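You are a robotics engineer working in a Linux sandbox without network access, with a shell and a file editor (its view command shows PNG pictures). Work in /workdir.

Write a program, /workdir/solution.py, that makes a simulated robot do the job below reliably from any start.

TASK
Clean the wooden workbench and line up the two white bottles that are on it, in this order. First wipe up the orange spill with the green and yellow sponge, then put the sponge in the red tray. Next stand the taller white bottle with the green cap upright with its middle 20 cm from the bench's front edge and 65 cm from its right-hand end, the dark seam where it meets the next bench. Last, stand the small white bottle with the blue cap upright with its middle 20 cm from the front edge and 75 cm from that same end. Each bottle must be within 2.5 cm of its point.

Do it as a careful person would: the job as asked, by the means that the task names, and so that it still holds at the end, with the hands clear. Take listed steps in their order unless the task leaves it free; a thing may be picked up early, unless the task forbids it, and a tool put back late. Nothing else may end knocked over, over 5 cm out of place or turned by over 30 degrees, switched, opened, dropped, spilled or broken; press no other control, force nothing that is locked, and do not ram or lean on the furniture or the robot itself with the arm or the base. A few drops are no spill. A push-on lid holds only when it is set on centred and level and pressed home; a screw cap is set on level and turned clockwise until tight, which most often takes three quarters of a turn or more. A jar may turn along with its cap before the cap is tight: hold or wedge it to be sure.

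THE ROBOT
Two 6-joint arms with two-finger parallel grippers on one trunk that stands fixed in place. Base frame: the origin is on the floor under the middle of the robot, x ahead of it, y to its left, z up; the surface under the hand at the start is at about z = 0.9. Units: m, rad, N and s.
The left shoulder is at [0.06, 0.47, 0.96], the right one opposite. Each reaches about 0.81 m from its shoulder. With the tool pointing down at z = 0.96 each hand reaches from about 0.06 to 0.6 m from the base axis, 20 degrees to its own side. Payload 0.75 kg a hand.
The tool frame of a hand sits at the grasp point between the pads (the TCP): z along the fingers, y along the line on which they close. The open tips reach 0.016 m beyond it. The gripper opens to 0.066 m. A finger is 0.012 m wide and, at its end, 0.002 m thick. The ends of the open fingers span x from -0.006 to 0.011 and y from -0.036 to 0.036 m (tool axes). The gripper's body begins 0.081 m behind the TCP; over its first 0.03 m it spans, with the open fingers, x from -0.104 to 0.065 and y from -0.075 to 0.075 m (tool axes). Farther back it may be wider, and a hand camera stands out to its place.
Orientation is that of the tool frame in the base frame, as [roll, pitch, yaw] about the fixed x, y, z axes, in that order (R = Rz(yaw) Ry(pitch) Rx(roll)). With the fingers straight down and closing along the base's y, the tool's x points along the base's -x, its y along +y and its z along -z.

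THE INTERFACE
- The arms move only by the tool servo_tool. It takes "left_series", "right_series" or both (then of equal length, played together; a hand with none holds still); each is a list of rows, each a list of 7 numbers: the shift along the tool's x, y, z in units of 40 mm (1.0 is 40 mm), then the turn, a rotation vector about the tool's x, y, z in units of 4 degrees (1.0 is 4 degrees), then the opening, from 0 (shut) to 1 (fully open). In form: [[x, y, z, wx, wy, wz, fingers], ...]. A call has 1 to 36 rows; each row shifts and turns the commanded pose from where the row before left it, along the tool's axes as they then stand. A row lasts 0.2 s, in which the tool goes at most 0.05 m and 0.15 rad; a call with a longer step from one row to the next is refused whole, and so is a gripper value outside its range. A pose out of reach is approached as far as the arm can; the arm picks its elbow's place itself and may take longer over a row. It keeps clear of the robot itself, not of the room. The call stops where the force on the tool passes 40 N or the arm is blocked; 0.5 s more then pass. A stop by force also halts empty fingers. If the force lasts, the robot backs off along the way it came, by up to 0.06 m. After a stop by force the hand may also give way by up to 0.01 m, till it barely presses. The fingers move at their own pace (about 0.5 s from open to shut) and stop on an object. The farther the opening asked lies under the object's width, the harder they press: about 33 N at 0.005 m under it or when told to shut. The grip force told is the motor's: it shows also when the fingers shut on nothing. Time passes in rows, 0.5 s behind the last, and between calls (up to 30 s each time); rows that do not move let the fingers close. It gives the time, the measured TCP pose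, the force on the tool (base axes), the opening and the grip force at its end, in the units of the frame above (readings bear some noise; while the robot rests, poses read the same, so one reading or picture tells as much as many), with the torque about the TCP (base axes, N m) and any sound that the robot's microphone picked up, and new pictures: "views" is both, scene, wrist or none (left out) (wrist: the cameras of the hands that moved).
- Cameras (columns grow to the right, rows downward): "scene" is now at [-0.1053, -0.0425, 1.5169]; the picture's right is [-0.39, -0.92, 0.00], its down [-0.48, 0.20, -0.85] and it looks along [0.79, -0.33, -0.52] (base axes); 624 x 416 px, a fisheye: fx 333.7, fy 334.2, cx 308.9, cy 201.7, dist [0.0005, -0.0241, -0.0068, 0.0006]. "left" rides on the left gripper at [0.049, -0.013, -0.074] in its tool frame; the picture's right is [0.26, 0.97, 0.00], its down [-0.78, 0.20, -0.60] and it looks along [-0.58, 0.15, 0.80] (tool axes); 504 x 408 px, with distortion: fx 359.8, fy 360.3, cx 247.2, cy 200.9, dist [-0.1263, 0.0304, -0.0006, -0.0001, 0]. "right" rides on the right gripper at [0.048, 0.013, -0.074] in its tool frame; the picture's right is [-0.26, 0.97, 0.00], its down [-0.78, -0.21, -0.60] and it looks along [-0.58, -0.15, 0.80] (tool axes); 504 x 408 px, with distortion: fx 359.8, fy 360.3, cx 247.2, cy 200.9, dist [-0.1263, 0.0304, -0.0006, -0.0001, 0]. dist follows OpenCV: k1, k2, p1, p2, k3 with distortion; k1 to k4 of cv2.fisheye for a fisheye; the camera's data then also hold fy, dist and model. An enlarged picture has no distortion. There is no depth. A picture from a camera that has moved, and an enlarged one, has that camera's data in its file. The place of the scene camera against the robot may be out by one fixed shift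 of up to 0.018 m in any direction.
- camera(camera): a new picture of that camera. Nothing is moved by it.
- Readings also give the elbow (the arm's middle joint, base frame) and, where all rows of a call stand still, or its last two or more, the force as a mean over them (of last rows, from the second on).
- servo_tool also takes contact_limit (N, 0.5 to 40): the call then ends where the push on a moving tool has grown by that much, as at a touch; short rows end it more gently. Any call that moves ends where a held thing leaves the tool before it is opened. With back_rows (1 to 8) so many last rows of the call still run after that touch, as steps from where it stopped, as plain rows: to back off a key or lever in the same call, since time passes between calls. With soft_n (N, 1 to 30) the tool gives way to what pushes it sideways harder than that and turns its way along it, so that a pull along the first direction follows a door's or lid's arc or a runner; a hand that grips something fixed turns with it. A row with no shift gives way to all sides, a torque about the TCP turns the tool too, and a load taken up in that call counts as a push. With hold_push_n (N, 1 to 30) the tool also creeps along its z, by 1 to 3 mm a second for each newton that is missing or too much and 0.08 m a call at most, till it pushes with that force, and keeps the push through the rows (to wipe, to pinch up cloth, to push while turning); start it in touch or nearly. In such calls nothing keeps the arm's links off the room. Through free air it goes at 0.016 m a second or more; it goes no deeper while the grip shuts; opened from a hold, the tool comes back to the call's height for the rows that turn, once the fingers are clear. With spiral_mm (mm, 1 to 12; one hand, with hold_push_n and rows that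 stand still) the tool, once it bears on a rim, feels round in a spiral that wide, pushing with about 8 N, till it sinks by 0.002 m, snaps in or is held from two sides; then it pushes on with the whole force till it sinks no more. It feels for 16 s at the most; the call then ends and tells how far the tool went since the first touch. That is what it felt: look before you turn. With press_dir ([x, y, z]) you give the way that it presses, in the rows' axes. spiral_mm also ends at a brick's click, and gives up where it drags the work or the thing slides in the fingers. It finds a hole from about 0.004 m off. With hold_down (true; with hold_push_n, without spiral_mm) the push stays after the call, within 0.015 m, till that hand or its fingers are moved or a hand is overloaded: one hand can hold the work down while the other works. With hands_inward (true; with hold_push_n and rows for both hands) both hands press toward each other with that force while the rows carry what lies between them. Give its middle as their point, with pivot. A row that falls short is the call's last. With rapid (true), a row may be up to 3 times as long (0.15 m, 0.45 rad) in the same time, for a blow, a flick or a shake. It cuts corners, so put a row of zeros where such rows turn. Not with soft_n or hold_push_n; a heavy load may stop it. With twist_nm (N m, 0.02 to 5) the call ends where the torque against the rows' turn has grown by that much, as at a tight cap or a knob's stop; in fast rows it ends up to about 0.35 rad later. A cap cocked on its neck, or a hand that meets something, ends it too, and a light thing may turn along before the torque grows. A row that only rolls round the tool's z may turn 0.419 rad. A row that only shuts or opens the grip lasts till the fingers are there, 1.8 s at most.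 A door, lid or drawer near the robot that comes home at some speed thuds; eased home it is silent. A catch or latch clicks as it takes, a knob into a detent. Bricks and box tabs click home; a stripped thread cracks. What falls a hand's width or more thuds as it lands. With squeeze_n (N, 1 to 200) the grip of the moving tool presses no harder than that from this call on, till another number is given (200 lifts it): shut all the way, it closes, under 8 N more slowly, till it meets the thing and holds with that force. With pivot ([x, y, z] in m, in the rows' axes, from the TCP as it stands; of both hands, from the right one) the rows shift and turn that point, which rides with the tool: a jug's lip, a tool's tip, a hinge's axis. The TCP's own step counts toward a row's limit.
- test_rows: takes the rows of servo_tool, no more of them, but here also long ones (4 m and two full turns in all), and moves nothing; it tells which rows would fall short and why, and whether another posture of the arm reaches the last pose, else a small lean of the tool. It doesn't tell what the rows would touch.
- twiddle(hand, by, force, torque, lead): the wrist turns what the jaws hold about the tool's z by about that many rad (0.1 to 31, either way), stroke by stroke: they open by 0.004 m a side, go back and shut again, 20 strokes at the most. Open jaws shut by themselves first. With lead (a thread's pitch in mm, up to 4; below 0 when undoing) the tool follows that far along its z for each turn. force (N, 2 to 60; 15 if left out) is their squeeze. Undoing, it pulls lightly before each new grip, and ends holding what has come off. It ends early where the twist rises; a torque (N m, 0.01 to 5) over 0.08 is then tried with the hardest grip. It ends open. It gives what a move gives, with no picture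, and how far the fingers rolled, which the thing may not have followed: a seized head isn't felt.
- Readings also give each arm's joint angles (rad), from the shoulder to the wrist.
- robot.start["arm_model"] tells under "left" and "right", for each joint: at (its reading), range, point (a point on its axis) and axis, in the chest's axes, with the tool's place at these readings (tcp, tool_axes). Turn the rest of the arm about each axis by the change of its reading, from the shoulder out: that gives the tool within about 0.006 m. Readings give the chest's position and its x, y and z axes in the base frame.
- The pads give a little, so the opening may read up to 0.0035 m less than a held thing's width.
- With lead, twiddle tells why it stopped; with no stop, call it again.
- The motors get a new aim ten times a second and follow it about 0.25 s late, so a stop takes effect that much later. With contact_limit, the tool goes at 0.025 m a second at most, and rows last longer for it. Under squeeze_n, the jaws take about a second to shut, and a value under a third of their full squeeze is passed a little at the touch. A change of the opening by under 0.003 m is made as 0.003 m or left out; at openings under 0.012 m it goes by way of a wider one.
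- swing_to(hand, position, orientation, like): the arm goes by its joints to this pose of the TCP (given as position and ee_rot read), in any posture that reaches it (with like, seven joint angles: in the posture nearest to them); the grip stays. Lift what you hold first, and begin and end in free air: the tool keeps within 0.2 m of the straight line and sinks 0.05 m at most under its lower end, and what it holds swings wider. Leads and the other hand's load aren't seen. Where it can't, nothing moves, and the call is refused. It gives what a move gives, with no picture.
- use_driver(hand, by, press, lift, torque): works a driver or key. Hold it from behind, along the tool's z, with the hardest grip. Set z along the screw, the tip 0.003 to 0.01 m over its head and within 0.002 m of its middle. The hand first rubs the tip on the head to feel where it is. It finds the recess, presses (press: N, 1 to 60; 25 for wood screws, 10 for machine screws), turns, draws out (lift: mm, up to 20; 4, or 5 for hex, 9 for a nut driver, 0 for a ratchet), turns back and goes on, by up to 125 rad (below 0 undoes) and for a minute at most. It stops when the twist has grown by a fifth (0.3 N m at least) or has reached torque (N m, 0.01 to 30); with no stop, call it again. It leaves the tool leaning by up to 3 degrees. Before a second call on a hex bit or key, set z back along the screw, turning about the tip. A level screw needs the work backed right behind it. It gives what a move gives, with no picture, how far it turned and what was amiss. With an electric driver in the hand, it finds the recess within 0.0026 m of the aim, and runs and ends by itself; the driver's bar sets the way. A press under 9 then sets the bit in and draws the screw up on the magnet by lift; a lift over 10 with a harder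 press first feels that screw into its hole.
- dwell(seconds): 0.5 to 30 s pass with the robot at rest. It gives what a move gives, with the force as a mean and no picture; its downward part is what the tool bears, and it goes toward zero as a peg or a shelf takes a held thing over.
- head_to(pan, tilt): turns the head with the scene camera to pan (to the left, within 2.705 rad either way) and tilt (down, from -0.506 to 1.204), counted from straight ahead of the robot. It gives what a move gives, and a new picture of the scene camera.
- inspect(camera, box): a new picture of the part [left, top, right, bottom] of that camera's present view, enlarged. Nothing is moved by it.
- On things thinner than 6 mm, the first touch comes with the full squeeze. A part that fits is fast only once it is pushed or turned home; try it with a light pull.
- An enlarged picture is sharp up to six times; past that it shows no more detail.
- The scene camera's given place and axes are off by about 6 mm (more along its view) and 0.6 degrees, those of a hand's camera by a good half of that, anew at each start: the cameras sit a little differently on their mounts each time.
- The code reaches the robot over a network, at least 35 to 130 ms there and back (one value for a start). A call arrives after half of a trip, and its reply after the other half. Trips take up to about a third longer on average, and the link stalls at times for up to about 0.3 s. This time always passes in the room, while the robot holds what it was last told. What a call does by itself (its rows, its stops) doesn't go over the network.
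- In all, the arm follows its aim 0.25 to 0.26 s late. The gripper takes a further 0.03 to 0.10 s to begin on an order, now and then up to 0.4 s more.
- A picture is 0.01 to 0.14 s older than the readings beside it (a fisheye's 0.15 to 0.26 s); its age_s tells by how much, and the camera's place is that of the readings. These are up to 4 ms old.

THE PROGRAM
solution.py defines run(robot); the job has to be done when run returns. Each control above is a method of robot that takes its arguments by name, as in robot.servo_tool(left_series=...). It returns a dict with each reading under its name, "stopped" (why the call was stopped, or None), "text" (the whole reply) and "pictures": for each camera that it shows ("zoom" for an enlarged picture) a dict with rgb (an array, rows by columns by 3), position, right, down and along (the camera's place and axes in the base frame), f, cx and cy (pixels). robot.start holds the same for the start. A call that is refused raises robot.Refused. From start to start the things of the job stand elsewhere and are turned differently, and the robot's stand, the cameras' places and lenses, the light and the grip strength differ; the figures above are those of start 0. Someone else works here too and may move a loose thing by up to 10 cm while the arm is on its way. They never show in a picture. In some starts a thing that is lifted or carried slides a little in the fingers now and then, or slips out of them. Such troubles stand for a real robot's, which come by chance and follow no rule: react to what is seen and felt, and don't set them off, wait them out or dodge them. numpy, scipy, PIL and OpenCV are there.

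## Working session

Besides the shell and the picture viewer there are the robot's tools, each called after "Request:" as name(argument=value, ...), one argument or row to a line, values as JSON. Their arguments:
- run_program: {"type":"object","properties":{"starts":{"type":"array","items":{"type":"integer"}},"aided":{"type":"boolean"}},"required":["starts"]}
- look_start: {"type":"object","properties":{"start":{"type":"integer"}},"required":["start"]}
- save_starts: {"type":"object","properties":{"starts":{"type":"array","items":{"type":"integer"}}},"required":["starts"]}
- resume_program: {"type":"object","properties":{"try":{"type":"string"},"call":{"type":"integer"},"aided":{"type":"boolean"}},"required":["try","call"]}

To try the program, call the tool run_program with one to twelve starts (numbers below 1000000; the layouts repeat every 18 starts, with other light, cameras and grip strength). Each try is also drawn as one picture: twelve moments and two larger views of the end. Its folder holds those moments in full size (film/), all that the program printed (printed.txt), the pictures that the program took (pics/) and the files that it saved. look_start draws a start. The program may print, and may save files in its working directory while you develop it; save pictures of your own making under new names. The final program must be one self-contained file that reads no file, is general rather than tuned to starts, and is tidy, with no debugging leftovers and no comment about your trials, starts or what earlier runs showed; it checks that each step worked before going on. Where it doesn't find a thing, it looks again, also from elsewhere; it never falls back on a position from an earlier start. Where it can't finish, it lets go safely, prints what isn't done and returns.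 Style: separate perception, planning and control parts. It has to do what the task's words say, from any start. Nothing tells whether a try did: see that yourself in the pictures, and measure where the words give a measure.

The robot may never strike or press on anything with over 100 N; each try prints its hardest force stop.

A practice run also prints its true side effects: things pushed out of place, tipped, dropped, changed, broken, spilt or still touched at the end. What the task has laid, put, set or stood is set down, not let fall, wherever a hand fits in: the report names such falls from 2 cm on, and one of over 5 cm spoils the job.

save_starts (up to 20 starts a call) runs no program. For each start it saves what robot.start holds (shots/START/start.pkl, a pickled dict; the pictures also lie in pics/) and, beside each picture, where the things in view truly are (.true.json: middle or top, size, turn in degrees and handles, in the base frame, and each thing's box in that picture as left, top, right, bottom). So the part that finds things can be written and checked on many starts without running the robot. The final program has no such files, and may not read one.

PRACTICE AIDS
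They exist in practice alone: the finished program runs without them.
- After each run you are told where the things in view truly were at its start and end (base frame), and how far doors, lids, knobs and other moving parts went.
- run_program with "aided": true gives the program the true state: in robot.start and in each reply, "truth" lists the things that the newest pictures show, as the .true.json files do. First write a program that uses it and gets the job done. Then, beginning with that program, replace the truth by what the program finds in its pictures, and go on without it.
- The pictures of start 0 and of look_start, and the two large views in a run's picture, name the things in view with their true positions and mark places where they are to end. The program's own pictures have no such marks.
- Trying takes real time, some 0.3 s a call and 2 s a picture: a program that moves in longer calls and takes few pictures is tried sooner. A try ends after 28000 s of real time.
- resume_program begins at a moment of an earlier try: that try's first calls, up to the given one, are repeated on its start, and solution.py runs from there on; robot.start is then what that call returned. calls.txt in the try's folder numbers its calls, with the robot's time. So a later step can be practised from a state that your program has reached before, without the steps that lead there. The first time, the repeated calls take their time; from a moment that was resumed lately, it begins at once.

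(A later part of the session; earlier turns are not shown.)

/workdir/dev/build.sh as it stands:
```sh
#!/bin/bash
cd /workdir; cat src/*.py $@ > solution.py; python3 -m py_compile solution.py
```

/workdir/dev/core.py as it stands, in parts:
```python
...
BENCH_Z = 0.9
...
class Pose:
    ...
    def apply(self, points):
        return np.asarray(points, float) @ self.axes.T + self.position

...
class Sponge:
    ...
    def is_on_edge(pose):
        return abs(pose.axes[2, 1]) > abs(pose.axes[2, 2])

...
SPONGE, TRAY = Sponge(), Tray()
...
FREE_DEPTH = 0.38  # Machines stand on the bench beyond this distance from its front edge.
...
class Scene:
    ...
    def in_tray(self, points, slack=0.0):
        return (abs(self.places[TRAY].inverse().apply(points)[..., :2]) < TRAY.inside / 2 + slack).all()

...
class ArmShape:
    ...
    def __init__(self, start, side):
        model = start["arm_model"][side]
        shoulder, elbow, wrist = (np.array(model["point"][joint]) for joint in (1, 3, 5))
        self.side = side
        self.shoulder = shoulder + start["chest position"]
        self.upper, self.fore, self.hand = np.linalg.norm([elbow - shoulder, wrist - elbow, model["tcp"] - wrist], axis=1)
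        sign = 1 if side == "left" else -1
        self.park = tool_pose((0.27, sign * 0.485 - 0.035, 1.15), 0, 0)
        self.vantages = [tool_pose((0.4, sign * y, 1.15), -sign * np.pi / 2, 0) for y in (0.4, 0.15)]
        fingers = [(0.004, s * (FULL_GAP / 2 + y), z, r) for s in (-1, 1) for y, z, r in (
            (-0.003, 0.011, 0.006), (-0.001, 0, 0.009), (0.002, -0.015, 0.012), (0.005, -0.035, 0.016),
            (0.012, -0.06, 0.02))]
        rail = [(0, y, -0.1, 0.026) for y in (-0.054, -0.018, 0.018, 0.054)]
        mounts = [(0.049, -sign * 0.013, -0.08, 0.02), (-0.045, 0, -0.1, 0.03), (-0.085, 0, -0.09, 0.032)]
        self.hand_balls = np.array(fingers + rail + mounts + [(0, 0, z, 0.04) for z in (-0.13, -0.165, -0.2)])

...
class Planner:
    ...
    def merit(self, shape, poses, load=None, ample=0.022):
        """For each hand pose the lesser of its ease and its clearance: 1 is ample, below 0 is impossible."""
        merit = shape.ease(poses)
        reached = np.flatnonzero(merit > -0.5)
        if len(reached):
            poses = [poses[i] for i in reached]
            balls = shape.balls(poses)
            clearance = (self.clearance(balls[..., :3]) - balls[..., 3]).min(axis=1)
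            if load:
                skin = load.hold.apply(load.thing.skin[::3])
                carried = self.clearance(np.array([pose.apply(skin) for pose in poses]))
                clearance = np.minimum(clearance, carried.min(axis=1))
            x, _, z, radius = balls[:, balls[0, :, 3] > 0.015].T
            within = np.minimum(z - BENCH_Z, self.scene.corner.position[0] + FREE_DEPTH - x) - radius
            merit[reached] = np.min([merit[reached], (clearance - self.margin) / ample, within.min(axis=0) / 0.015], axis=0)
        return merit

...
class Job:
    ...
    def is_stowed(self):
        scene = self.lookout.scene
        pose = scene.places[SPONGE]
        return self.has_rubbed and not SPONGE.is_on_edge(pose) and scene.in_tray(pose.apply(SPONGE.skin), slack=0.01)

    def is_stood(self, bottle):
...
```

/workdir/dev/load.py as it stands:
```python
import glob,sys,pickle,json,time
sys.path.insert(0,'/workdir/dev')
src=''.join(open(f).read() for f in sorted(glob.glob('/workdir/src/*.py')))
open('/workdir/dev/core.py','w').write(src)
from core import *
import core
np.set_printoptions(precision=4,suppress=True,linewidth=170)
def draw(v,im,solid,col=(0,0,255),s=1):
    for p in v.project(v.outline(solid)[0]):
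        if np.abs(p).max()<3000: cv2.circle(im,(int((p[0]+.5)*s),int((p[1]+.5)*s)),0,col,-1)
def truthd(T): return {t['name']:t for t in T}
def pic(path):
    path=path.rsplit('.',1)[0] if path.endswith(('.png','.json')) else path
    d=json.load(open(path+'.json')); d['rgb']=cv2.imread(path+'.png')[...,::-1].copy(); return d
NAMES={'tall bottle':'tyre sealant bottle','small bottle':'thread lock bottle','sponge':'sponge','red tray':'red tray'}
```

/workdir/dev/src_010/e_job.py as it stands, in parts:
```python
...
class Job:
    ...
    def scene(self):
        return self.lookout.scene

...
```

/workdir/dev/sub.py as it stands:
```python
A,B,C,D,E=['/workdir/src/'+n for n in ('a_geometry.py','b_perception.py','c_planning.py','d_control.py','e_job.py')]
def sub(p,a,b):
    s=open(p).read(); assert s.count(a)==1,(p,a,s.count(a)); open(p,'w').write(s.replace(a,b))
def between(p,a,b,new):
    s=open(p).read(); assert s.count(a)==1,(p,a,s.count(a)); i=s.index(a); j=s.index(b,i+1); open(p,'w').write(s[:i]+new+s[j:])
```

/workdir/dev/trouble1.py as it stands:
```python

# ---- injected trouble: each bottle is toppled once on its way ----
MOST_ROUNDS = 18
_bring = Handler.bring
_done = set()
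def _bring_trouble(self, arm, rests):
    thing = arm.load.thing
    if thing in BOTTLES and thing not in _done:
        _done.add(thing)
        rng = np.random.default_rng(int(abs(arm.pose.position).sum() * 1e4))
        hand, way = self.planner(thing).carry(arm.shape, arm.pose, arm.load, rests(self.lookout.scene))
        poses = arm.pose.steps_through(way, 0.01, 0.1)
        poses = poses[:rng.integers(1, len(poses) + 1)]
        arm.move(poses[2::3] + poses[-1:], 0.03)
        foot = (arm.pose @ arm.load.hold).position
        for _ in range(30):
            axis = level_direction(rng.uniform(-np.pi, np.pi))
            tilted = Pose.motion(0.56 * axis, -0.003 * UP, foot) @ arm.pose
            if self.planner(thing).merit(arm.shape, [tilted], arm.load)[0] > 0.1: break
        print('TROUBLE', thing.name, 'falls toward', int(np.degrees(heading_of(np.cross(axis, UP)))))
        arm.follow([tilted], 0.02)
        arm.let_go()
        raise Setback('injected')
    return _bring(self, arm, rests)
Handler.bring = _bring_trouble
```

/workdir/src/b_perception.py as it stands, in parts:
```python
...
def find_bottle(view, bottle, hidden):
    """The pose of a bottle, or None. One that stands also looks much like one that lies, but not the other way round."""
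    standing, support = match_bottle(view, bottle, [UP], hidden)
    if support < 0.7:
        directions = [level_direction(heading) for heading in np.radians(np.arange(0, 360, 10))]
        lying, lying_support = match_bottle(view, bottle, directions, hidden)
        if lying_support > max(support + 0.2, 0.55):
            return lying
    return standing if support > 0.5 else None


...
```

```bash
cd /workdir/dev; python3 - <<'EOF'
from sub import *
sub(B,'''    """The pose of a bottle, or None. One that stands also looks much like one that lies, but not the other way round."""''',
'''    """The pose of a bottle, or None. A standing one can pass for a lying one, so standing is preferred."""''')
sub(C,'''        shoulder, elbow, wrist = (np.array(model["point"][joint]) for joint in (1, 3, 5))
        self.side = side
        self.shoulder = shoulder + start["chest position"]
        self.upper, self.fore, self.hand = np.linalg.norm([elbow - shoulder, wrist - elbow, model["tcp"] - wrist], axis=1)
''','''        joints = np.array([model["point"][joint] for joint in (1, 3, 5)] + [model["tcp"]])
        self.side = side
        self.shoulder = joints[0] + start["chest position"]
        self.upper, self.fore, self.hand = np.linalg.norm(np.diff(joints, axis=0), axis=1)
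''')
sub(C,'''            within = np.minimum(z - BENCH_Z, self.scene.corner.position[0] + FREE_DEPTH - x) - radius
            merit[reached] = np.min([merit[reached], (clearance - self.margin) / ample, within.min(axis=0) / 0.015], axis=0)
''','''            within = (np.minimum(z - BENCH_Z, self.scene.corner.position[0] + FREE_DEPTH - x) - radius).min(axis=0)
            merit[reached] = np.min([merit[reached], (clearance - self.margin) / ample, within / 0.015], axis=0)
''')
sub(E,'''        scene = self.lookout.scene
        pose = scene.places[SPONGE]
        return self.has_rubbed and not SPONGE.is_on_edge(pose) and scene.in_tray(pose.apply(SPONGE.skin), slack=0.01)
''','''        if not self.has_rubbed:
            return False
        pose = self.lookout.scene.places[SPONGE]
        return not SPONGE.is_on_edge(pose) and self.lookout.scene.in_tray(pose.apply(SPONGE.skin), slack=0.01)
''')
EOF
cd ..; python3 dev/t9.py | tail -25; dev/build.sh dev/logwrap.py
```

```text
0 r az68(47) t25 up0.15/0.07 wipe up0.02/0.02 0.8 tray up0.11/0.11S m0.43 | r az48(52) t45 m1.0 > m1.0 up0.02/0.02 | l az-36(-57) t45 m1.0 > m1.0 up0.02/0.02 4.8s
1 r az82(68) t30 up0.15/0.07 wipe up0.02/0.02 0.8 tray up0.11/0.11 m0.39 | l az-48(-29) t35 m1.0 > m1.0 up0.02/0.02 | l az-24(-36) t35 m1.0 > m1.0 up0.02/0.02 2.2s
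2 r az96(44) t20 up0.15/0.08 wipe up0.02/0.02 0.8 tray up0.11/0.11 m0.43 | l az-36(-38) t35 m1.0 > m1.0 up0.02/0.02 | l az-36(-47) t35 m1.0 > m1.0 up0.02/0.02 1.6s
3 r az26(56) t25 up0.15/0.07 wipe up0.02/0.02 1.0 tray up0.11/0.11 m0.43 | l az-120(-37) t45 m0.7 > m1.0 up0.02/0.02 | l az-60(-43) t35 m1.0 > m1.0 up0.02/0.02 2.7s
4 r az94(44) t25 up0.15/0.07 wipe up0.02/0.02 1.0 tray up0.11/0.11 m0.33 | l az-120(-43) t45 m0.5 > m1.0 up0.02/0.02 | l az-48(-49) t35 m0.9 > m1.0 up0.02/0.02 4.2s
5 r az19(37) t20 up0.15/0.08 wipe up0.02/0.02 1.0 tray up0.11/0.11 m0.37 | l az-48(-39) t45 m1.0 > m0.8 up0.02/0.02 | l az-84(-55) t45 m1.0 > m1.0 up0.02/0.02 2.4s
6 r az94(54) t25 up0.15/0.07 wipe up0.02/0.02 1.0 tray up0.11/0.11 m0.43 | l az-24(-40) t45 m1.0 > m0.8 up0.02/0.02 | l az-48(-56) t35 m1.0 > m1.0 up0.02/0.02 2.9s
7 r az104(52) t25 up0.15/0.07 wipe up0.02/0.02 1.0 tray up0.11/0.11 m0.43 | r az60(57) t45 m1.0 > m1.0 up0.02/0.02 | l az-48(-56) t35 m1.0 > m1.0 up0.02/0.02 3.6s
8 r az52(52) t30 up0.15/0.07 wipe up0.02/0.02 0.8 tray up0.16/0.16 m0.39 | l az-96(-35) t45 m1.0 > m1.0 up0.02/0.02 | l az-48(-40) t35 m1.0 > m1.0 up0.02/0.02 2.3s
9 r az100(43) t25 up0.15/0.07 wipe up0.02/0.02 1.0 tray up0.11/0.11 m0.43 | l az-12(-35) t45 m0.3 > m0.8 up0.02/0.02 | l az-60(-37) t45 m1.0 > m1.0 up0.02/0.02 2.1s
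10 r az82(43) t20 up0.15/0.08 wipe up0.02/0.02 1.0 tray up0.11/0.11 m0.37 | l az-60(-42) t45 m1.0 > m1.0 up0.02/0.02 | l az-36(-57) t45 m1.0 > m1.0 up0.07/0.07S 2.7s
11 r az37(53) t25 up0.15/0.07 wipe up0.02/0.02 1.0 tray up0.11/0.11 m0.43 | l az-72(-44) t45 m1.0 > m1.0 up0.02/0.02 | l az-48(-54) t35 m0.9 > m1.0 up0.02/0.02 3.4s
12 r az34(56) t25 up0.15/0.07 wipe up0.02/0.02 1.0 tray up0.11/0.11 m0.43 | r az48(54) t45 m1.0 > m1.0 up0.02/0.02 | l az-60(-58) t35 m1.0 > m1.0 up0.02/0.02 5.7s
13 r az41(59) t25 up0.15/0.07 wipe up0.02/0.02 1.0 tray up0.11/0.11 m0.43 | l az-12(-35) t45 m1.0 > m1.0 up0.02/0.02 | l az-36(-52) t35 m1.0 > m1.0 up0.02/0.02 3.4s
14 r az145(58) t25 up0.15/0.07 wipe up0.02/0.02 1.0 tray up0.11/0.11 m0.33 | l az-24(-42) t45 m1.0 > m1.0 up0.02/0.02 | l az-72(-57) t35 m1.0 > m1.0 up0.02/0.02 2.9s
15 r az8(42) t25 up0.15/0.07 wipe up0.02/0.02 0.9 tray up0.11/0.11S m0.43 | l az-96(-40) t45 m0.9 > m1.0 up0.02/0.02 | l az-48(-45) t35 m1.0 > m1.0 up0.02/0.02 4.7s
16 r az-32(44) t25 up0.15/0.07 wipe up0.02/0.02 0.9 tray up0.11/0.11 m0.43 | r az72(52) t45 m1.0 > m1.0 up0.02/0.02 | l az-48(-52) t35 m1.0 > m1.0 up0.02/0.02 5.2s
17 r az90(32) t25 up0.15/0.07 wipe up0.02/0.02 1.0 tray up0.11/0.11 m0.43 | r az48(52) t45 m1.0 > m1.0 up0.02/0.02 | l az-36(-59) t45 m1.0 > m1.0 up0.02/0.02 5.2s
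```

Request:
run_program(
  starts=[67,68,69,70,71,72,73,74,75,76],
  aided=true,
)

```text
start 67: the program ran to its end; ended at 155 s after 133 calls; force stops 0; side effects: none; picture: runs/035_start67/film.png
truly, at the start (base frame, m): sponge middle [0.268, -0.129, 0.916]; red tray middle [0.459, -0.304, 0.922], turned -109.0 degrees; tyre sealant bottle middle [0.438, 0.204, 0.965], turned 57.0 degrees; tyre bench top top [0.368, 0.02, 0.9], turned -90.0 degrees; thread lock bottle middle [0.292, 0.17, 0.945], turned 67.0 degrees; tube patch middle [0.3, -0.32, 0.901], turned 90.0 degrees; tube patch middle [0.32, -0.36, 0.901], turned 90.0 degrees; tube patch middle [0.3, -0.4, 0.901], turned 90.0 degrees; air hose middle [0.637, 0.044, 0.912]; rubber mallet middle [0.545, 0.32, 0.929], turned 90.0 degrees
truly, at the end (base frame, m): sponge middle [0.459, -0.318, 0.92]; red tray middle [0.459, -0.304, 0.922], turned -109.0 degrees; tyre sealant bottle middle [0.422, -0.083, 0.965], turned 14.0 degrees; tyre bench top top [0.368, 0.02, 0.9], turned -90.0 degrees; thread lock bottle middle [0.42, 0.018, 0.945], turned 53.0 degrees; half-filled inner tube middle [0.4, -0.58, 0.915], turned 130.0 degrees; tube patch middle [0.3, -0.4, 0.901], turned 90.0 degrees; scooter wheel middle [0.37, 0.62, 0.925], turned -70.0 degrees; tube patch middle [0.32, -0.36, 0.901], turned 90.0 degrees; tube patch middle [0.3, -0.32, 0.901], turned 90.0 degrees; rubber mallet middle [0.545, 0.32, 0.929], turned 90.0 degrees; patch press start button middle [0.593, -0.6, 0.93], slid to -0.0 (shut 0.0, open 0.003); patch press power switch middle [0.581, -0.655, 0.924], turned to -0.0 degrees (shut 0.0, open 50.0); half-filled inner tube middle [0.36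, -0.85, 0.915], turned 130.0 degrees
truly, parts that move: patch press start button slides from 0 (shut) to 3 (open) mm: -0 at the start, -0 to -0 on the way, -0 at the end; patch press power switch turns from 0 (shut) to 50 (open) degrees: -0 at the start, -0 to -0 on the way, -0 at the end; tyre inflator vent button slides from 0 (shut) to 3 (open) mm: -0 at the start, -0 to -0 on the way, -0 at the end; tyre inflator fill button slides from 0 (shut) to 3 (open) mm: -0 at the start, -0 to -0 on the way, -0 at the end; tyre inflator pressure dial turns from 0 (shut) to 120 (open) degrees: -0 at the start, -0 to -0 on the way, -0 at the end; bead breaker lever turns from 0 (shut) to 70 (open) degrees: -0 at the start, -0 to -0 on the way, -0 at the end; compressor power switch turns from 0 (shut) to 50 (open) degrees: -0 at the start, -0 to -0 on the way, -0 at the end
The job is done.

start 68: the program ran to its end; ended at 161 s after 137 calls; force stops 0; side effects: none; picture: runs/035_start68/film.png
truly, at the start (base frame, m): sponge middle [0.272, -0.129, 0.916]; red tray middle [0.442, -0.328, 0.922], turned -161.0 degrees; tyre sealant bottle middle [0.428, 0.133, 0.965], turned -65.0 degrees; tyre bench top top [0.368, 0.02, 0.9], turned -90.0 degrees; thread lock bottle middle [0.292, 0.114, 0.945], turned -82.0 degrees; tube patch middle [0.3, -0.32, 0.901], turned 90.0 degrees; tube patch middle [0.32, -0.36, 0.901], turned 90.0 degrees; tube patch middle [0.3, -0.4, 0.901], turned 90.0 degrees; half-filled inner tube middle [0.4, -0.58, 0.915], turned 130.0 degrees; air hose middle [0.637, 0.043, 0.912]; air chuck middle [0.71, -0.085, 0.957], turned -90.0 degrees
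truly, at the end (base frame, m): sponge middle [0.429, -0.335, 0.92]; red tray middle [0.442, -0.328, 0.922], turned -161.0 degrees; tyre sealant bottle middle [0.42, -0.081, 0.965], turned -94.0 degrees; tyre bench top top [0.368, 0.02, 0.9], turned -90.0 degrees; thread lock bottle middle [0.422, 0.018, 0.945], turned -60.0 degrees; half-filled inner tube middle [0.4, -0.58, 0.915], turned 130.0 degrees; tube patch middle [0.3, -0.4, 0.901], turned 90.0 degrees; scooter wheel middle [0.37, 0.62, 0.925], turned -70.0 degrees; tube patch middle [0.32, -0.36, 0.901], turned 90.0 degrees; tube patch middle [0.3, -0.32, 0.901], turned 90.0 degrees; rubber mallet middle [0.545, 0.32, 0.929], turned 90.0 degrees; patch press start button middle [0.593, -0.6, 0.93], slid to -0.0 (shut 0.0, open 0.003); patch press power switch middle [0.58, -0.655, 0.924], turned to -0.0 degrees (shut 0.0, open 50.0); half-filled inner tube middle [0.36, -0.85, 0.915], turned 130.0 degrees
truly, parts that move: patch press start button slides from 0 (shut) to 3 (open) mm: -0 at the start, -0 to -0 on the way, -0 at the end; patch press power switch turns from 0 (shut) to 50 (open) degrees: -0 at the start, -0 to -0 on the way, -0 at the end; tyre inflator vent button slides from 0 (shut) to 3 (open) mm: -0 at the start, -0 to -0 on the way, -0 at the end; tyre inflator fill button slides from 0 (shut) to 3 (open) mm: -0 at the start, -0 to -0 on the way, -0 at the end; tyre inflator pressure dial turns from 0 (shut) to 120 (open) degrees: -0 at the start, -0 to -0 on the way, -0 at the end; bead breaker lever turns from 0 (shut) to 70 (open) degrees: -0 at the start, -0 to -0 on the way, -0 at the end; compressor power switch turns from 0 (shut) to 50 (open) degrees: -0 at the start, -0 to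 -0 on the way, -0 at the end
The job is done.

start 69: the program ran to its end; ended at 160 s after 134 calls; force stops 0; side effects: none; picture: runs/035_start69/film.png
truly, at the start (base frame, m): sponge middle [0.313, -0.24, 0.916]; red tray middle [0.457, -0.224, 0.922], turned 85.0 degrees; tyre sealant bottle middle [0.474, 0.118, 0.965], turned -84.0 degrees; tyre bench top top [0.368, 0.02, 0.9], turned -90.0 degrees; thread lock bottle middle [0.39, 0.141, 0.945], turned -27.0 degrees; tube patch middle [0.3, -0.32, 0.901], turned 90.0 degrees; tube patch middle [0.32, -0.36, 0.901], turned 90.0 degrees; tube patch middle [0.3, -0.4, 0.901], turned 90.0 degrees; air hose middle [0.637, 0.044, 0.912]
truly, at the end (base frame, m): sponge middle [0.453, -0.237, 0.92]; red tray middle [0.457, -0.224, 0.922], turned 85.0 degrees; tyre sealant bottle middle [0.422, -0.079, 0.965], turned -48.0 degrees; tyre bench top top [0.368, 0.02, 0.9], turned -90.0 degrees; thread lock bottle middle [0.42, 0.018, 0.945], turned -26.0 degrees; half-filled inner tube middle [0.4, -0.58, 0.915], turned 130.0 degrees; tube patch middle [0.3, -0.4, 0.901], turned 90.0 degrees; scooter wheel middle [0.37, 0.62, 0.925], turned -70.0 degrees; tube patch middle [0.32, -0.36, 0.901], turned 90.0 degrees; tube patch middle [0.3, -0.32, 0.901], turned 90.0 degrees; rubber mallet middle [0.545, 0.32, 0.929], turned 90.0 degrees; patch press start button middle [0.593, -0.6, 0.93], slid to -0.0 (shut 0.0, open 0.003); patch press power switch middle [0.581, -0.655, 0.924], turned to -0.0 degrees (shut 0.0, open 50.0); half-filled inner tube middle [0.36, -0.85, 0.915], turned 130.0 degrees
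truly, parts that move: patch press start button slides from 0 (shut) to 3 (open) mm: -0 at the start, -0 to -0 on the way, -0 at the end; patch press power switch turns from 0 (shut) to 50 (open) degrees: -0 at the start, -0 to -0 on the way, -0 at the end; tyre inflator vent button slides from 0 (shut) to 3 (open) mm: -0 at the start, -0 to -0 on the way, -0 at the end; tyre inflator fill button slides from 0 (shut) to 3 (open) mm: -0 at the start, -0 to -0 on the way, -0 at the end; tyre inflator pressure dial turns from 0 (shut) to 120 (open) degrees: -0 at the start, -0 to -0 on the way, -0 at the end; bead breaker lever turns from 0 (shut) to 70 (open) degrees: -0 at the start, -0 to -0 on the way, -0 at the end; compressor power switch turns from 0 (shut) to 50 (open) degrees: -0 at the start, -0 to -0 on the way, -0 at the end; compressor drain valve turns from 0 (shut) to 90 (open) degrees: -0 at the start, -0 to -0 on the way, -0 at the end
The job is done.

start 70: the program ran to its end; ended at 217 s after 176 calls; force stops 1, the hardest at 40 N; side effects: none; picture: runs/035_start70/film.png
truly, at the start (base frame, m): sponge middle [0.329, -0.211, 0.916]; red tray middle [0.476, -0.302, 0.922], turned 91.0 degrees; tyre sealant bottle middle [0.447, 0.028, 0.965], turned -124.0 degrees; tyre bench top top [0.368, -0.03, 0.9], turned -90.0 degrees; thread lock bottle middle [0.377, 0.068, 0.945], turned -97.0 degrees; tube patch middle [0.3, -0.37, 0.901], turned 90.0 degrees; tube patch middle [0.32, -0.41, 0.901], turned 90.0 degrees; tube patch middle [0.3, -0.45, 0.901], turned 90.0 degrees; air hose middle [0.637, -0.006, 0.912]; half-filled inner tube middle [0.4, -0.63, 0.915], turned 130.0 degrees
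truly, at the end (base frame, m): sponge middle [0.475, -0.319, 0.92]; red tray middle [0.476, -0.302, 0.922], turned 91.0 degrees; tyre sealant bottle middle [0.423, -0.129, 0.965], turned -177.0 degrees; tyre bench top top [0.368, -0.03, 0.9], turned -90.0 degrees; thread lock bottle middle [0.416, -0.034, 0.945], turned -103.0 degrees; tube patch middle [0.3, -0.45, 0.901], turned 90.0 degrees; scooter wheel middle [0.37, 0.57, 0.925], turned -70.0 degrees; tube patch middle [0.32, -0.41, 0.901], turned 90.0 degrees; half-filled inner tube middle [0.4, -0.63, 0.915], turned 130.0 degrees; tube patch middle [0.3, -0.37, 0.901], turned 90.0 degrees; rubber mallet middle [0.545, 0.27, 0.929], turned 90.0 degrees; patch press start button middle [0.593, -0.65, 0.93], slid to -0.0 (shut 0.0, open 0.003); patch press power switch middle [0.581, -0.705, 0.924], turned to -0.0 degrees (shut 0.0, open 50.0)
truly, parts that move: patch press start button slides from 0 (shut) to 3 (open) mm: -0 at the start, -0 to -0 on the way, -0 at the end; patch press power switch turns from 0 (shut) to 50 (open) degrees: -0 at the start, -0 to -0 on the way, -0 at the end; tyre inflator vent button slides from 0 (shut) to 3 (open) mm: -0 at the start, -0 to -0 on the way, -0 at the end; tyre inflator fill button slides from 0 (shut) to 3 (open) mm: -0 at the start, -0 to -0 on the way, -0 at the end; tyre inflator pressure dial turns from 0 (shut) to 120 (open) degrees: -0 at the start, -0 to -0 on the way, -0 at the end; bead breaker lever turns from 0 (shut) to 70 (open) degrees: -0 at the start, -0 to -0 on the way, -0 at the end; compressor power switch turns from 0 (shut) to 50 (open) degrees: -0 at the start, -0 to -0 on the way, -0 at the end
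Setback: the sponge does not lie flat between the fingers.
The job is done.

start 71: the program ran to its end; ended at 178 s after 141 calls; force stops 1, the hardest at 40 N; side effects: none; picture: runs/035_start71/film.png
truly, at the start (base frame, m): sponge middle [0.363, -0.283, 0.916]; red tray middle [0.504, -0.294, 0.922], turned 101.0 degrees; tyre sealant bottle middle [0.473, 0.062, 0.965], turned 25.0 degrees; tyre bench top top [0.418, -0.03, 0.9], turned -90.0 degrees; thread lock bottle middle [0.287, 0.089, 0.945], turned 155.0 degrees; tube patch middle [0.35, -0.37, 0.901], turned 90.0 degrees; tube patch middle [0.37, -0.41, 0.901], turned 90.0 degrees; tube patch middle [0.35, -0.45, 0.901], turned 90.0 degrees; air hose middle [0.687, -0.007, 0.912]
truly, at the end (base frame, m): sponge middle [0.504, -0.295, 0.92]; red tray middle [0.504, -0.294, 0.922], turned 101.0 degrees; tyre sealant bottle middle [0.471, -0.128, 0.965], turned 35.0 degrees; tyre bench top top [0.418, -0.03, 0.9], turned -90.0 degrees; thread lock bottle middle [0.466, -0.032, 0.945], turned 145.0 degrees; tube patch middle [0.35, -0.45, 0.901], turned 90.0 degrees; tube patch middle [0.37, -0.41, 0.901], turned 90.0 degrees; scooter wheel middle [0.42, 0.57, 0.925], turned -70.0 degrees; tube patch middle [0.35, -0.37, 0.901], turned 90.0 degrees; half-filled inner tube middle [0.45, -0.63, 0.915], turned 130.0 degrees; rubber mallet middle [0.595, 0.27, 0.929], turned 90.0 degrees
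truly, parts that move: patch press start button slides from 0 (shut) to 3 (open) mm: -0 at the start, -0 to -0 on the way, -0 at the end; patch press power switch turns from 0 (shut) to 50 (open) degrees: -0 at the start, -0 to -0 on the way, -0 at the end; tyre inflator vent button slides from 0 (shut) to 3 (open) mm: -0 at the start, -0 to -0 on the way, -0 at the end; tyre inflator fill button slides from 0 (shut) to 3 (open) mm: -0 at the start, -0 to -0 on the way, -0 at the end; tyre inflator pressure dial turns from 0 (shut) to 120 (open) degrees: -0 at the start, -0 to -0 on the way, -0 at the end; bead breaker lever turns from 0 (shut) to 70 (open) degrees: -0 at the start, -0 to -0 on the way, -0 at the end
The job is done.

start 72: the program ran to its end; ended at 168 s after 135 calls; force stops 0; side effects: none; picture: runs/035_start72/film.png
truly, at the start (base frame, m): sponge middle [0.308, -0.208, 0.916]; red tray middle [0.498, -0.268, 0.922], turned 81.0 degrees; tyre sealant bottle middle [0.475, 0.054, 0.965], turned -173.0 degrees; tyre bench top top [0.418, -0.03, 0.9], turned -90.0 degrees; thread lock bottle middle [0.338, 0.041, 0.945], turned -64.0 degrees; tube patch middle [0.35, -0.37, 0.901], turned 90.0 degrees; tube patch middle [0.37, -0.41, 0.901], turned 90.0 degrees; tube patch middle [0.35, -0.45, 0.901], turned 90.0 degrees
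truly, at the end (base frame, m): sponge middle [0.5, -0.275, 0.92]; red tray middle [0.498, -0.268, 0.922], turned 81.0 degrees; tyre sealant bottle middle [0.474, -0.13, 0.965], turned -161.0 degrees; tyre bench top top [0.418, -0.03, 0.9], turned -90.0 degrees; thread lock bottle middle [0.475, -0.031, 0.945], turned -78.0 degrees; tube patch middle [0.35, -0.45, 0.901], turned 90.0 degrees; tube patch middle [0.37, -0.41, 0.901], turned 90.0 degrees; scooter wheel middle [0.42, 0.57, 0.925], turned -70.0 degrees; tube patch middle [0.35, -0.37, 0.901], turned 90.0 degrees; half-filled inner tube middle [0.45, -0.63, 0.915], turned 130.0 degrees; rubber mallet middle [0.595, 0.27, 0.929], turned 90.0 degrees
truly, parts that move: patch press start button slides from 0 (shut) to 3 (open) mm: -0 at the start, -0 to -0 on the way, -0 at the end; tyre inflator vent button slides from 0 (shut) to 3 (open) mm: -0 at the start, -0 to -0 on the way, -0 at the end; tyre inflator fill button slides from 0 (shut) to 3 (open) mm: -0 at the start, -0 to -0 on the way, -0 at the end; tyre inflator pressure dial turns from 0 (shut) to 120 (open) degrees: -0 at the start, -0 to -0 on the way, -0 at the end; bead breaker lever turns from 0 (shut) to 70 (open) degrees: -0 at the start, -0 to -0 on the way, -0 at the end
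The job is done.

start 73: the program ran to its end; ended at 183 s after 151 calls; force stops 0; side effects: none; picture: runs/035_start73/film.png
truly, at the start (base frame, m): sponge middle [0.261, 0.021, 0.916]; red tray middle [0.45, -0.18, 0.922], turned 90.0 degrees; tyre sealant bottle middle [0.428, 0.266, 0.965], turned -68.0 degrees; tyre bench top top [0.368, 0.12, 0.9], turned -90.0 degrees; thread lock bottle middle [0.323, 0.281, 0.945], turned -138.0 degrees; tube patch middle [0.3, -0.22, 0.901], turned 90.0 degrees; tube patch middle [0.32, -0.26, 0.901], turned 90.0 degrees; tube patch middle [0.3, -0.3, 0.901], turned 90.0 degrees; air hose middle [0.637, 0.144, 0.912]; rubber mallet middle [0.545, 0.42, 0.929], turned 90.0 degrees
truly, at the end (base frame, m): sponge middle [0.467, -0.192, 0.92]; red tray middle [0.457, -0.179, 0.922], turned 91.0 degrees; tyre sealant bottle middle [0.421, 0.014, 0.965], turned -71.0 degrees; tyre bench top top [0.368, 0.12, 0.9], turned -90.0 degrees; thread lock bottle middle [0.423, 0.117, 0.945], turned -159.0 degrees; half-filled inner tube middle [0.4, -0.48, 0.915], turned 130.0 degrees; tube patch middle [0.3, -0.3, 0.901], turned 90.0 degrees; half-filled inner tube middle [0.36, -0.75, 0.915], turned 130.0 degrees; rubber mallet middle [0.545, 0.42, 0.929], turned 90.0 degrees; tube patch middle [0.32, -0.26, 0.901], turned 90.0 degrees; scooter wheel middle [0.37, 0.72, 0.925], turned -70.0 degrees; patch press power switch middle [0.581, -0.555, 0.924], turned to -0.0 degrees (shut 0.0, open 50.0); tube patch middle [0.3, -0.22, 0.901], turned 90.0 degrees; patch press start button middle [0.593, -0.5, 0.93], slid to -0.0 (shut 0.0, open 0.003)
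truly, parts that move: patch press power switch turns from 0 (shut) to 50 (open) degrees: -0 at the start, -0 to -0 on the way, -0 at the end; patch press start button slides from 0 (shut) to 3 (open) mm: -0 at the start, -0 to -0 on the way, -0 at the end; tyre inflator vent button slides from 0 (shut) to 3 (open) mm: -0 at the start, -0 to -0 on the way, -0 at the end; tyre inflator fill button slides from 0 (shut) to 3 (open) mm: -0 at the start, -0 to -0 on the way, -0 at the end; tyre inflator pressure dial turns from 0 (shut) to 120 (open) degrees: -0 at the start, -0 to -0 on the way, -0 at the end; bead breaker lever turns from 0 (shut) to 70 (open) degrees: -0 at the start, -0 to -0 on the way, -0 at the end; compressor power switch turns from 0 (shut) to 50 (open) degrees: -0 at the start, -0 to -0 on the way, -0 at the end
The job is done.

start 74: the program ran to its end; ended at 155 s after 128 calls; force stops 0; side effects: none; picture: runs/035_start74/film.png
truly, at the start (base frame, m): sponge middle [0.449, -0.091, 0.916]; red tray middle [0.455, -0.283, 0.922], turned 74.0 degrees; tyre sealant bottle middle [0.457, 0.163, 0.965], turned 166.0 degrees; tyre bench top top [0.368, 0.07, 0.9], turned -90.0 degrees; thread lock bottle middle [0.356, 0.157, 0.945], turned 57.0 degrees; half-filled inner tube middle [0.36, -0.8, 0.915], turned 130.0 degrees; half-filled inner tube middle [0.4, -0.53, 0.915], turned 130.0 degrees; patch press power switch middle [0.58, -0.605, 0.924], turned to -0.0 degrees (shut 0.0, open 50.0); brake disc middle [0.33, -1.01, 0.907], turned 90.0 degrees; air hose middle [0.637, 0.093, 0.912]; rubber mallet middle [0.545, 0.37, 0.929], turned 90.0 degrees; disc checker turntable middle [0.698, -0.83, 0.935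], turned to 0.0 degrees (shut 0.0, open 360.0); tube patch middle [0.3, -0.35, 0.901], turned 90.0 degrees
truly, at the end (base frame, m): sponge middle [0.45, -0.297, 0.92]; red tray middle [0.455, -0.283, 0.922], turned 74.0 degrees; tyre sealant bottle middle [0.421, -0.029, 0.965], turned 146.0 degrees; tyre bench top top [0.368, 0.07, 0.9], turned -90.0 degrees; thread lock bottle middle [0.42, 0.07, 0.945], turned 41.0 degrees; half-filled inner tube middle [0.4, -0.53, 0.915], turned 130.0 degrees; tube patch middle [0.3, -0.35, 0.901], turned 90.0 degrees; scooter wheel middle [0.37, 0.67, 0.925], turned -70.0 degrees; tube patch middle [0.32, -0.31, 0.901], turned 90.0 degrees; rubber mallet middle [0.545, 0.37, 0.929], turned 90.0 degrees; tube patch middle [0.3, -0.27, 0.901], turned 90.0 degrees; half-filled inner tube middle [0.36, -0.8, 0.915], turned 130.0 degrees; patch press start button middle [0.593, -0.55, 0.93], slid to -0.0 (shut 0.0, open 0.003); patch press power switch middle [0.58, -0.605, 0.924], turned to -0.0 degrees (shut 0.0, open 50.0)
truly, parts that move: patch press power switch turns from 0 (shut) to 50 (open) degrees: -0 at the start, -0 to -0 on the way, -0 at the end; disc checker turntable turns from 0 (shut) to 360 (open) degrees: 0 at the start, 0 to 0 on the way, 0 at the end; patch press start button slides from 0 (shut) to 3 (open) mm: -0 at the start, -0 to -0 on the way, -0 at the end; bead breaker lever turns from 0 (shut) to 70 (open) degrees: -0 at the start, -0 to -0 on the way, -0 at the end; tyre inflator vent button slides from 0 (shut) to 3 (open) mm: -0 at the start, -0 to -0 on the way, -0 at the end; tyre inflator fill button slides from 0 (shut) to 3 (open) mm: -0 at the start, -0 to -0 on the way, -0 at the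 end; tyre inflator pressure dial turns from 0 (shut) to 120 (open) degrees: -0 at the start, -0 to -0 on the way, -0 at the end; compressor power switch turns from 0 (shut) to 50 (open) degrees: -0 at the start, -0 to -0 on the way, -0 at the end
The job is done.

start 75: the program ran to its end; ended at 159 s after 139 calls; force stops 0; side effects: none; picture: runs/035_start75/film.png
truly, at the start (base frame, m): sponge middle [0.272, -0.16, 0.916]; red tray middle [0.446, -0.335, 0.922], turned -94.0 degrees; tyre sealant bottle middle [0.433, 0.192, 0.965], turned 91.0 degrees; tyre bench top top [0.368, 0.02, 0.9], turned -90.0 degrees; thread lock bottle middle [0.365, 0.185, 0.945], turned 148.0 degrees; tube patch middle [0.3, -0.32, 0.901], turned 90.0 degrees; tube patch middle [0.32, -0.36, 0.901], turned 90.0 degrees; tube patch middle [0.3, -0.4, 0.901], turned 90.0 degrees; air hose middle [0.637, 0.044, 0.912]; rubber mallet middle [0.545, 0.32, 0.929], turned 90.0 degrees
truly, at the end (base frame, m): sponge middle [0.45, -0.353, 0.92]; red tray middle [0.446, -0.335, 0.922], turned -94.0 degrees; tyre sealant bottle middle [0.41, -0.077, 0.965], turned 157.0 degrees; tyre bench top top [0.368, 0.02, 0.9], turned -90.0 degrees; thread lock bottle middle [0.42, 0.013, 0.945], turned 154.0 degrees; half-filled inner tube middle [0.4, -0.58, 0.915], turned 130.0 degrees; tube patch middle [0.3, -0.4, 0.901], turned 90.0 degrees; scooter wheel middle [0.37, 0.62, 0.925], turned -70.0 degrees; tube patch middle [0.32, -0.36, 0.901], turned 90.0 degrees; tube patch middle [0.3, -0.32, 0.901], turned 90.0 degrees; rubber mallet middle [0.545, 0.32, 0.929], turned 90.0 degrees; patch press start button middle [0.593, -0.6, 0.93], slid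 to -0.0 (shut 0.0, open 0.003); patch press power switch middle [0.581, -0.655, 0.924], turned to -0.0 degrees (shut 0.0, open 50.0); half-filled inner tube middle [0.36, -0.85, 0.915], turned 130.0 degrees
truly, parts that move: patch press start button slides from 0 (shut) to 3 (open) mm: -0 at the start, -0 to -0 on the way, -0 at the end; patch press power switch turns from 0 (shut) to 50 (open) degrees: -0 at the start, -0 to -0 on the way, -0 at the end; tyre inflator vent button slides from 0 (shut) to 3 (open) mm: -0 at the start, -0 to -0 on the way, -0 at the end; tyre inflator fill button slides from 0 (shut) to 3 (open) mm: -0 at the start, -0 to -0 on the way, -0 at the end; tyre inflator pressure dial turns from 0 (shut) to 120 (open) degrees: -0 at the start, -0 to -0 on the way, -0 at the end; bead breaker lever turns from 0 (shut) to 70 (open) degrees: -0 at the start, -0 to -0 on the way, -0 at the end; compressor power switch turns from 0 (shut) to 50 (open) degrees: -0 at the start, -0 to -0 on the way, -0 at the end; compressor drain valve turns from 0 (shut) to 90 (open) degrees: -0 at the start, -0 to -0 on the way, -0 at the end
The job is done.

start 76: the program ran to its end; ended at 169 s after 133 calls; force stops 0; side effects: none; picture: runs/035_start76/film.png
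truly, at the start (base frame, m): sponge middle [0.324, -0.212, 0.916]; red tray middle [0.468, -0.333, 0.922], turned 180.0 degrees; tyre sealant bottle middle [0.426, 0.131, 0.965], turned -106.0 degrees; tyre bench top top [0.368, 0.02, 0.9], turned -90.0 degrees; thread lock bottle middle [0.365, 0.122, 0.945], turned -98.0 degrees; tube patch middle [0.3, -0.32, 0.901], turned 90.0 degrees; tube patch middle [0.32, -0.36, 0.901], turned 90.0 degrees; tube patch middle [0.3, -0.4, 0.901], turned 90.0 degrees; air hose middle [0.637, 0.043, 0.912]; air chuck middle [0.71, -0.085, 0.957], turned -90.0 degrees
truly, at the end (base frame, m): sponge middle [0.481, -0.337, 0.92]; red tray middle [0.468, -0.333, 0.922], turned 180.0 degrees; tyre sealant bottle middle [0.412, -0.087, 0.965], turned -48.0 degrees; tyre bench top top [0.368, 0.02, 0.9], turned -90.0 degrees; thread lock bottle middle [0.421, 0.017, 0.945], turned -102.0 degrees; half-filled inner tube middle [0.4, -0.58, 0.915], turned 130.0 degrees; tube patch middle [0.3, -0.4, 0.901], turned 90.0 degrees; scooter wheel middle [0.37, 0.62, 0.925], turned -70.0 degrees; tube patch middle [0.32, -0.36, 0.901], turned 90.0 degrees; tube patch middle [0.3, -0.32, 0.901], turned 90.0 degrees; rubber mallet middle [0.545, 0.32, 0.929], turned 90.0 degrees; patch press start button middle [0.593, -0.6, 0.93], slid to -0.0 (shut 0.0, open 0.003); patch press power switch middle [0.58, -0.655, 0.924], turned to -0.0 degrees (shut 0.0, open 50.0); half-filled inner tube middle [0.36, -0.85, 0.915], turned 130.0 degrees
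truly, parts that move: patch press start button slides from 0 (shut) to 3 (open) mm: -0 at the start, -0 to -0 on the way, -0 at the end; patch press power switch turns from 0 (shut) to 50 (open) degrees: -0 at the start, -0 to -0 on the way, -0 at the end; tyre inflator vent button slides from 0 (shut) to 3 (open) mm: -0 at the start, -0 to -0 on the way, -0 at the end; tyre inflator fill button slides from 0 (shut) to 3 (open) mm: -0 at the start, -0 to -0 on the way, -0 at the end; tyre inflator pressure dial turns from 0 (shut) to 120 (open) degrees: -0 at the start, -0 to -0 on the way, -0 at the end; bead breaker lever turns from 0 (shut) to 70 (open) degrees: -0 at the start, -0 to -0 on the way, -0 at the end; compressor power switch turns from 0 (shut) to 50 (open) degrees: -0 at the start, -0 to -0 on the way, -0 at the end; compressor drain valve turns from 0 (shut) to 90 (open) degrees: -0 at the start, -0 to -0 on the way, -0 at the end
The job is done.
```

```bash
cd /workdir; python3 dev/ev.py 035
```

```text
== 035_start67
   sight tall bottle tool-axes shift [-7.4,-1.1,3.6] turn [0.4,-1.6,-0.3] in-tool [37.1,-1.6,99.2] corr [-9.9,-1.
       held tall bottle shift [0.0,1.2,-4.7] lean [-0.8,1.1] err [2.6,-0.1,0.6] true tilt 2
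   95 ser set_fingers<let_go l2 | tall  [0.422,-0.083,0.965] 0
       held small bottle shift [-0.0,1.1,-1.0] lean [-0.2,-1.2] err [1.0,0.3,0.7] true tilt 1
   ## The job is done.
== 035_start68
   sight sponge tool-axes shift [-8.4,-8.2,5.3] turn [3.8,-1.5,-3.1] in-tool [20.9,-8.4,59.7] corr [-8.6,-1.1,0.1
       held tall bottle shift [0.7,-1.3,0.5] lean [0.5,-0.2] err [-0.6,-0.4,0.7] true tilt 0
       held small bottle shift [4.0,-0.2,-2.2] lean [-0.7,-0.5] err [2.3,0.1,-3.0] true tilt 1
   ## The job is done.
== 035_start69
       held tall bottle shift [4.1,0.6,0.1] lean [-1.0,0.9] err [4.1,-1.7,-4.3] true tilt 2
       held small bottle shift [-0.0,-1.2,1.1] lean [0.1,-0.9] err [-0.3,-1.6,-0.0] true tilt 0
   ## The job is done.
== 035_start70
   ## Setback: the sponge does not lie flat between the fingers.
   77 ser rub<rub_over r16 | STOP stopped in row 9 (right hand): the force on the tool passed its limit at 40 N (the re
       held tall bottle shift [4.5,1.8,-0.7] lean [-1.3,0.4] err [4.0,-1.0,-0.0] true tilt 1
       held small bottle shift [-0.1,-0.2,-0.1] lean [-1.8,-0.4] err [3.3,-1.6,0.5] true tilt 0
   ## The job is done.
== 035_start71
   41 ser rub<rub_over r16 | STOP stopped in row 16 (right hand): the force on the tool passed its limit at 40 N (the r
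   sight sponge tool-axes shift [10.0,-3.0,2.6] turn [4.1,2.9,2.3] in-tool [34.9,-3.3,58.0] corr [3.9,1.2,-3.6] [
       held tall bottle shift [3.7,-7.6,-1.1] lean [-0.2,3.7] err [-1.0,-3.8,3.0] true tilt 2
       held small bottle shift [-0.0,-0.7,-0.3] lean [0.1,0.6] err [3.3,-3.6,-1.3] true tilt 1
   ## The job is done.
== 035_start72
   54 ser set_fingers<let_go r2 | spong [0.498,-0.277,0.92] 0.936
   55 ser leave_sponge<set_down r2 | spong [0.502,-0.279,0.931] 0.958
   56 ser move<leave_sponge r4 | spong [0.503,-0.271,0.934] 0.963
   57 ser move<leave_sponge r5 | spong [0.504,-0.269,0.933] 0.963
   58 ser move<leave_sponge r5 | spong [0.5,-0.275,0.92] 0.936
       held tall bottle shift [3.8,-2.4,-1.1] lean [0.4,1.4] err [3.0,-1.5,0.8] true tilt 1
       held small bottle shift [4.3,1.4,0.6] lean [-2.1,-1.2] err [1.2,-0.6,1.7] true tilt 1
   ## The job is done.
== 035_start73
   31 ser straddle<reach_for r3 | spong [0.276,0.021,0.92] 0.944
   44 ser rub<rub_over r3 | F[-14.3,-33.6,11.6]
   76 ser lower<set_down r7 | red t [0.457,-0.179,0.922] 0
   sight sponge tool-axes shift [-7.3,-4.4,-1.7] turn [-2.1,-3.2,1.2] in-tool [24.5,-3.7,50.9] corr [10.4,-7.0,-7
       held tall bottle shift [3.9,-1.5,-3.9] lean [-0.6,-0.0] err [7.5,-0.8,-4.6] true tilt 1
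       held small bottle shift [4.4,2.0,-0.6] lean [-0.6,-0.0] err [6.3,0.3,-2.5] true tilt 0
   ## The job is done.
== 035_start74
       held tall bottle shift [4.8,1.6,-2.1] lean [-0.7,-0.5] err [4.2,-3.5,-2.9] true tilt 1
       held small bottle shift [8.5,3.0,-3.3] lean [0.1,1.7] err [8.4,-0.7,-5.8] true tilt 1
   ## The job is done.
== 035_start75
   sight tall bottle tool-axes shift [-17.4,3.0,-10.7] turn [-0.8,-3.4,-0.1] in-tool [30.0,3.1,115.0] corr [0.0,0
   85 ser move<bring l4 | tall  [0.473,0.049,0.992] 6
   86 ser move<bring l4 | tall  [0.441,-0.023,0.995] 8
   87 ser move<bring l4 | tall  [0.41,-0.097,1.004] 11
   88 ser move<bring l1 | tall  [0.408,-0.095,0.998] 10
       held tall bottle shift [3.0,-13.3,6.8] lean [-7.6,1.7] err [17.2,-4.3,-10.7] true tilt 10
   sight small bottle tool-axes shift [0.8,3.3,-8.5] turn [-0.4,1.9,0.1] in-tool [29.4,4.7,70.4] corr [7.7,-7.8,1
       held small bottle shift [7.9,-4.1,-1.1] lean [-0.2,1.7] err [10.1,-0.8,-5.8] true tilt 2
   ## The job is done.
== 035_start76
       held tall bottle shift [2.9,-5.0,-0.5] lean [0.4,2.3] err [8.5,-2.9,-7.9] true tilt 3
       held small bottle shift [-0.0,-0.5,-3.4] lean [-0.8,-0.5] err [-2.1,-1.3,1.9] true tilt 1
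   ## The job is done.
```

```bash
cd /workdir; rm -rf dev/src_035; cp -r src dev/src_035; dev/build.sh dev/logwrap.py dev/trouble1.py; echo ok
```

```text
ok
```

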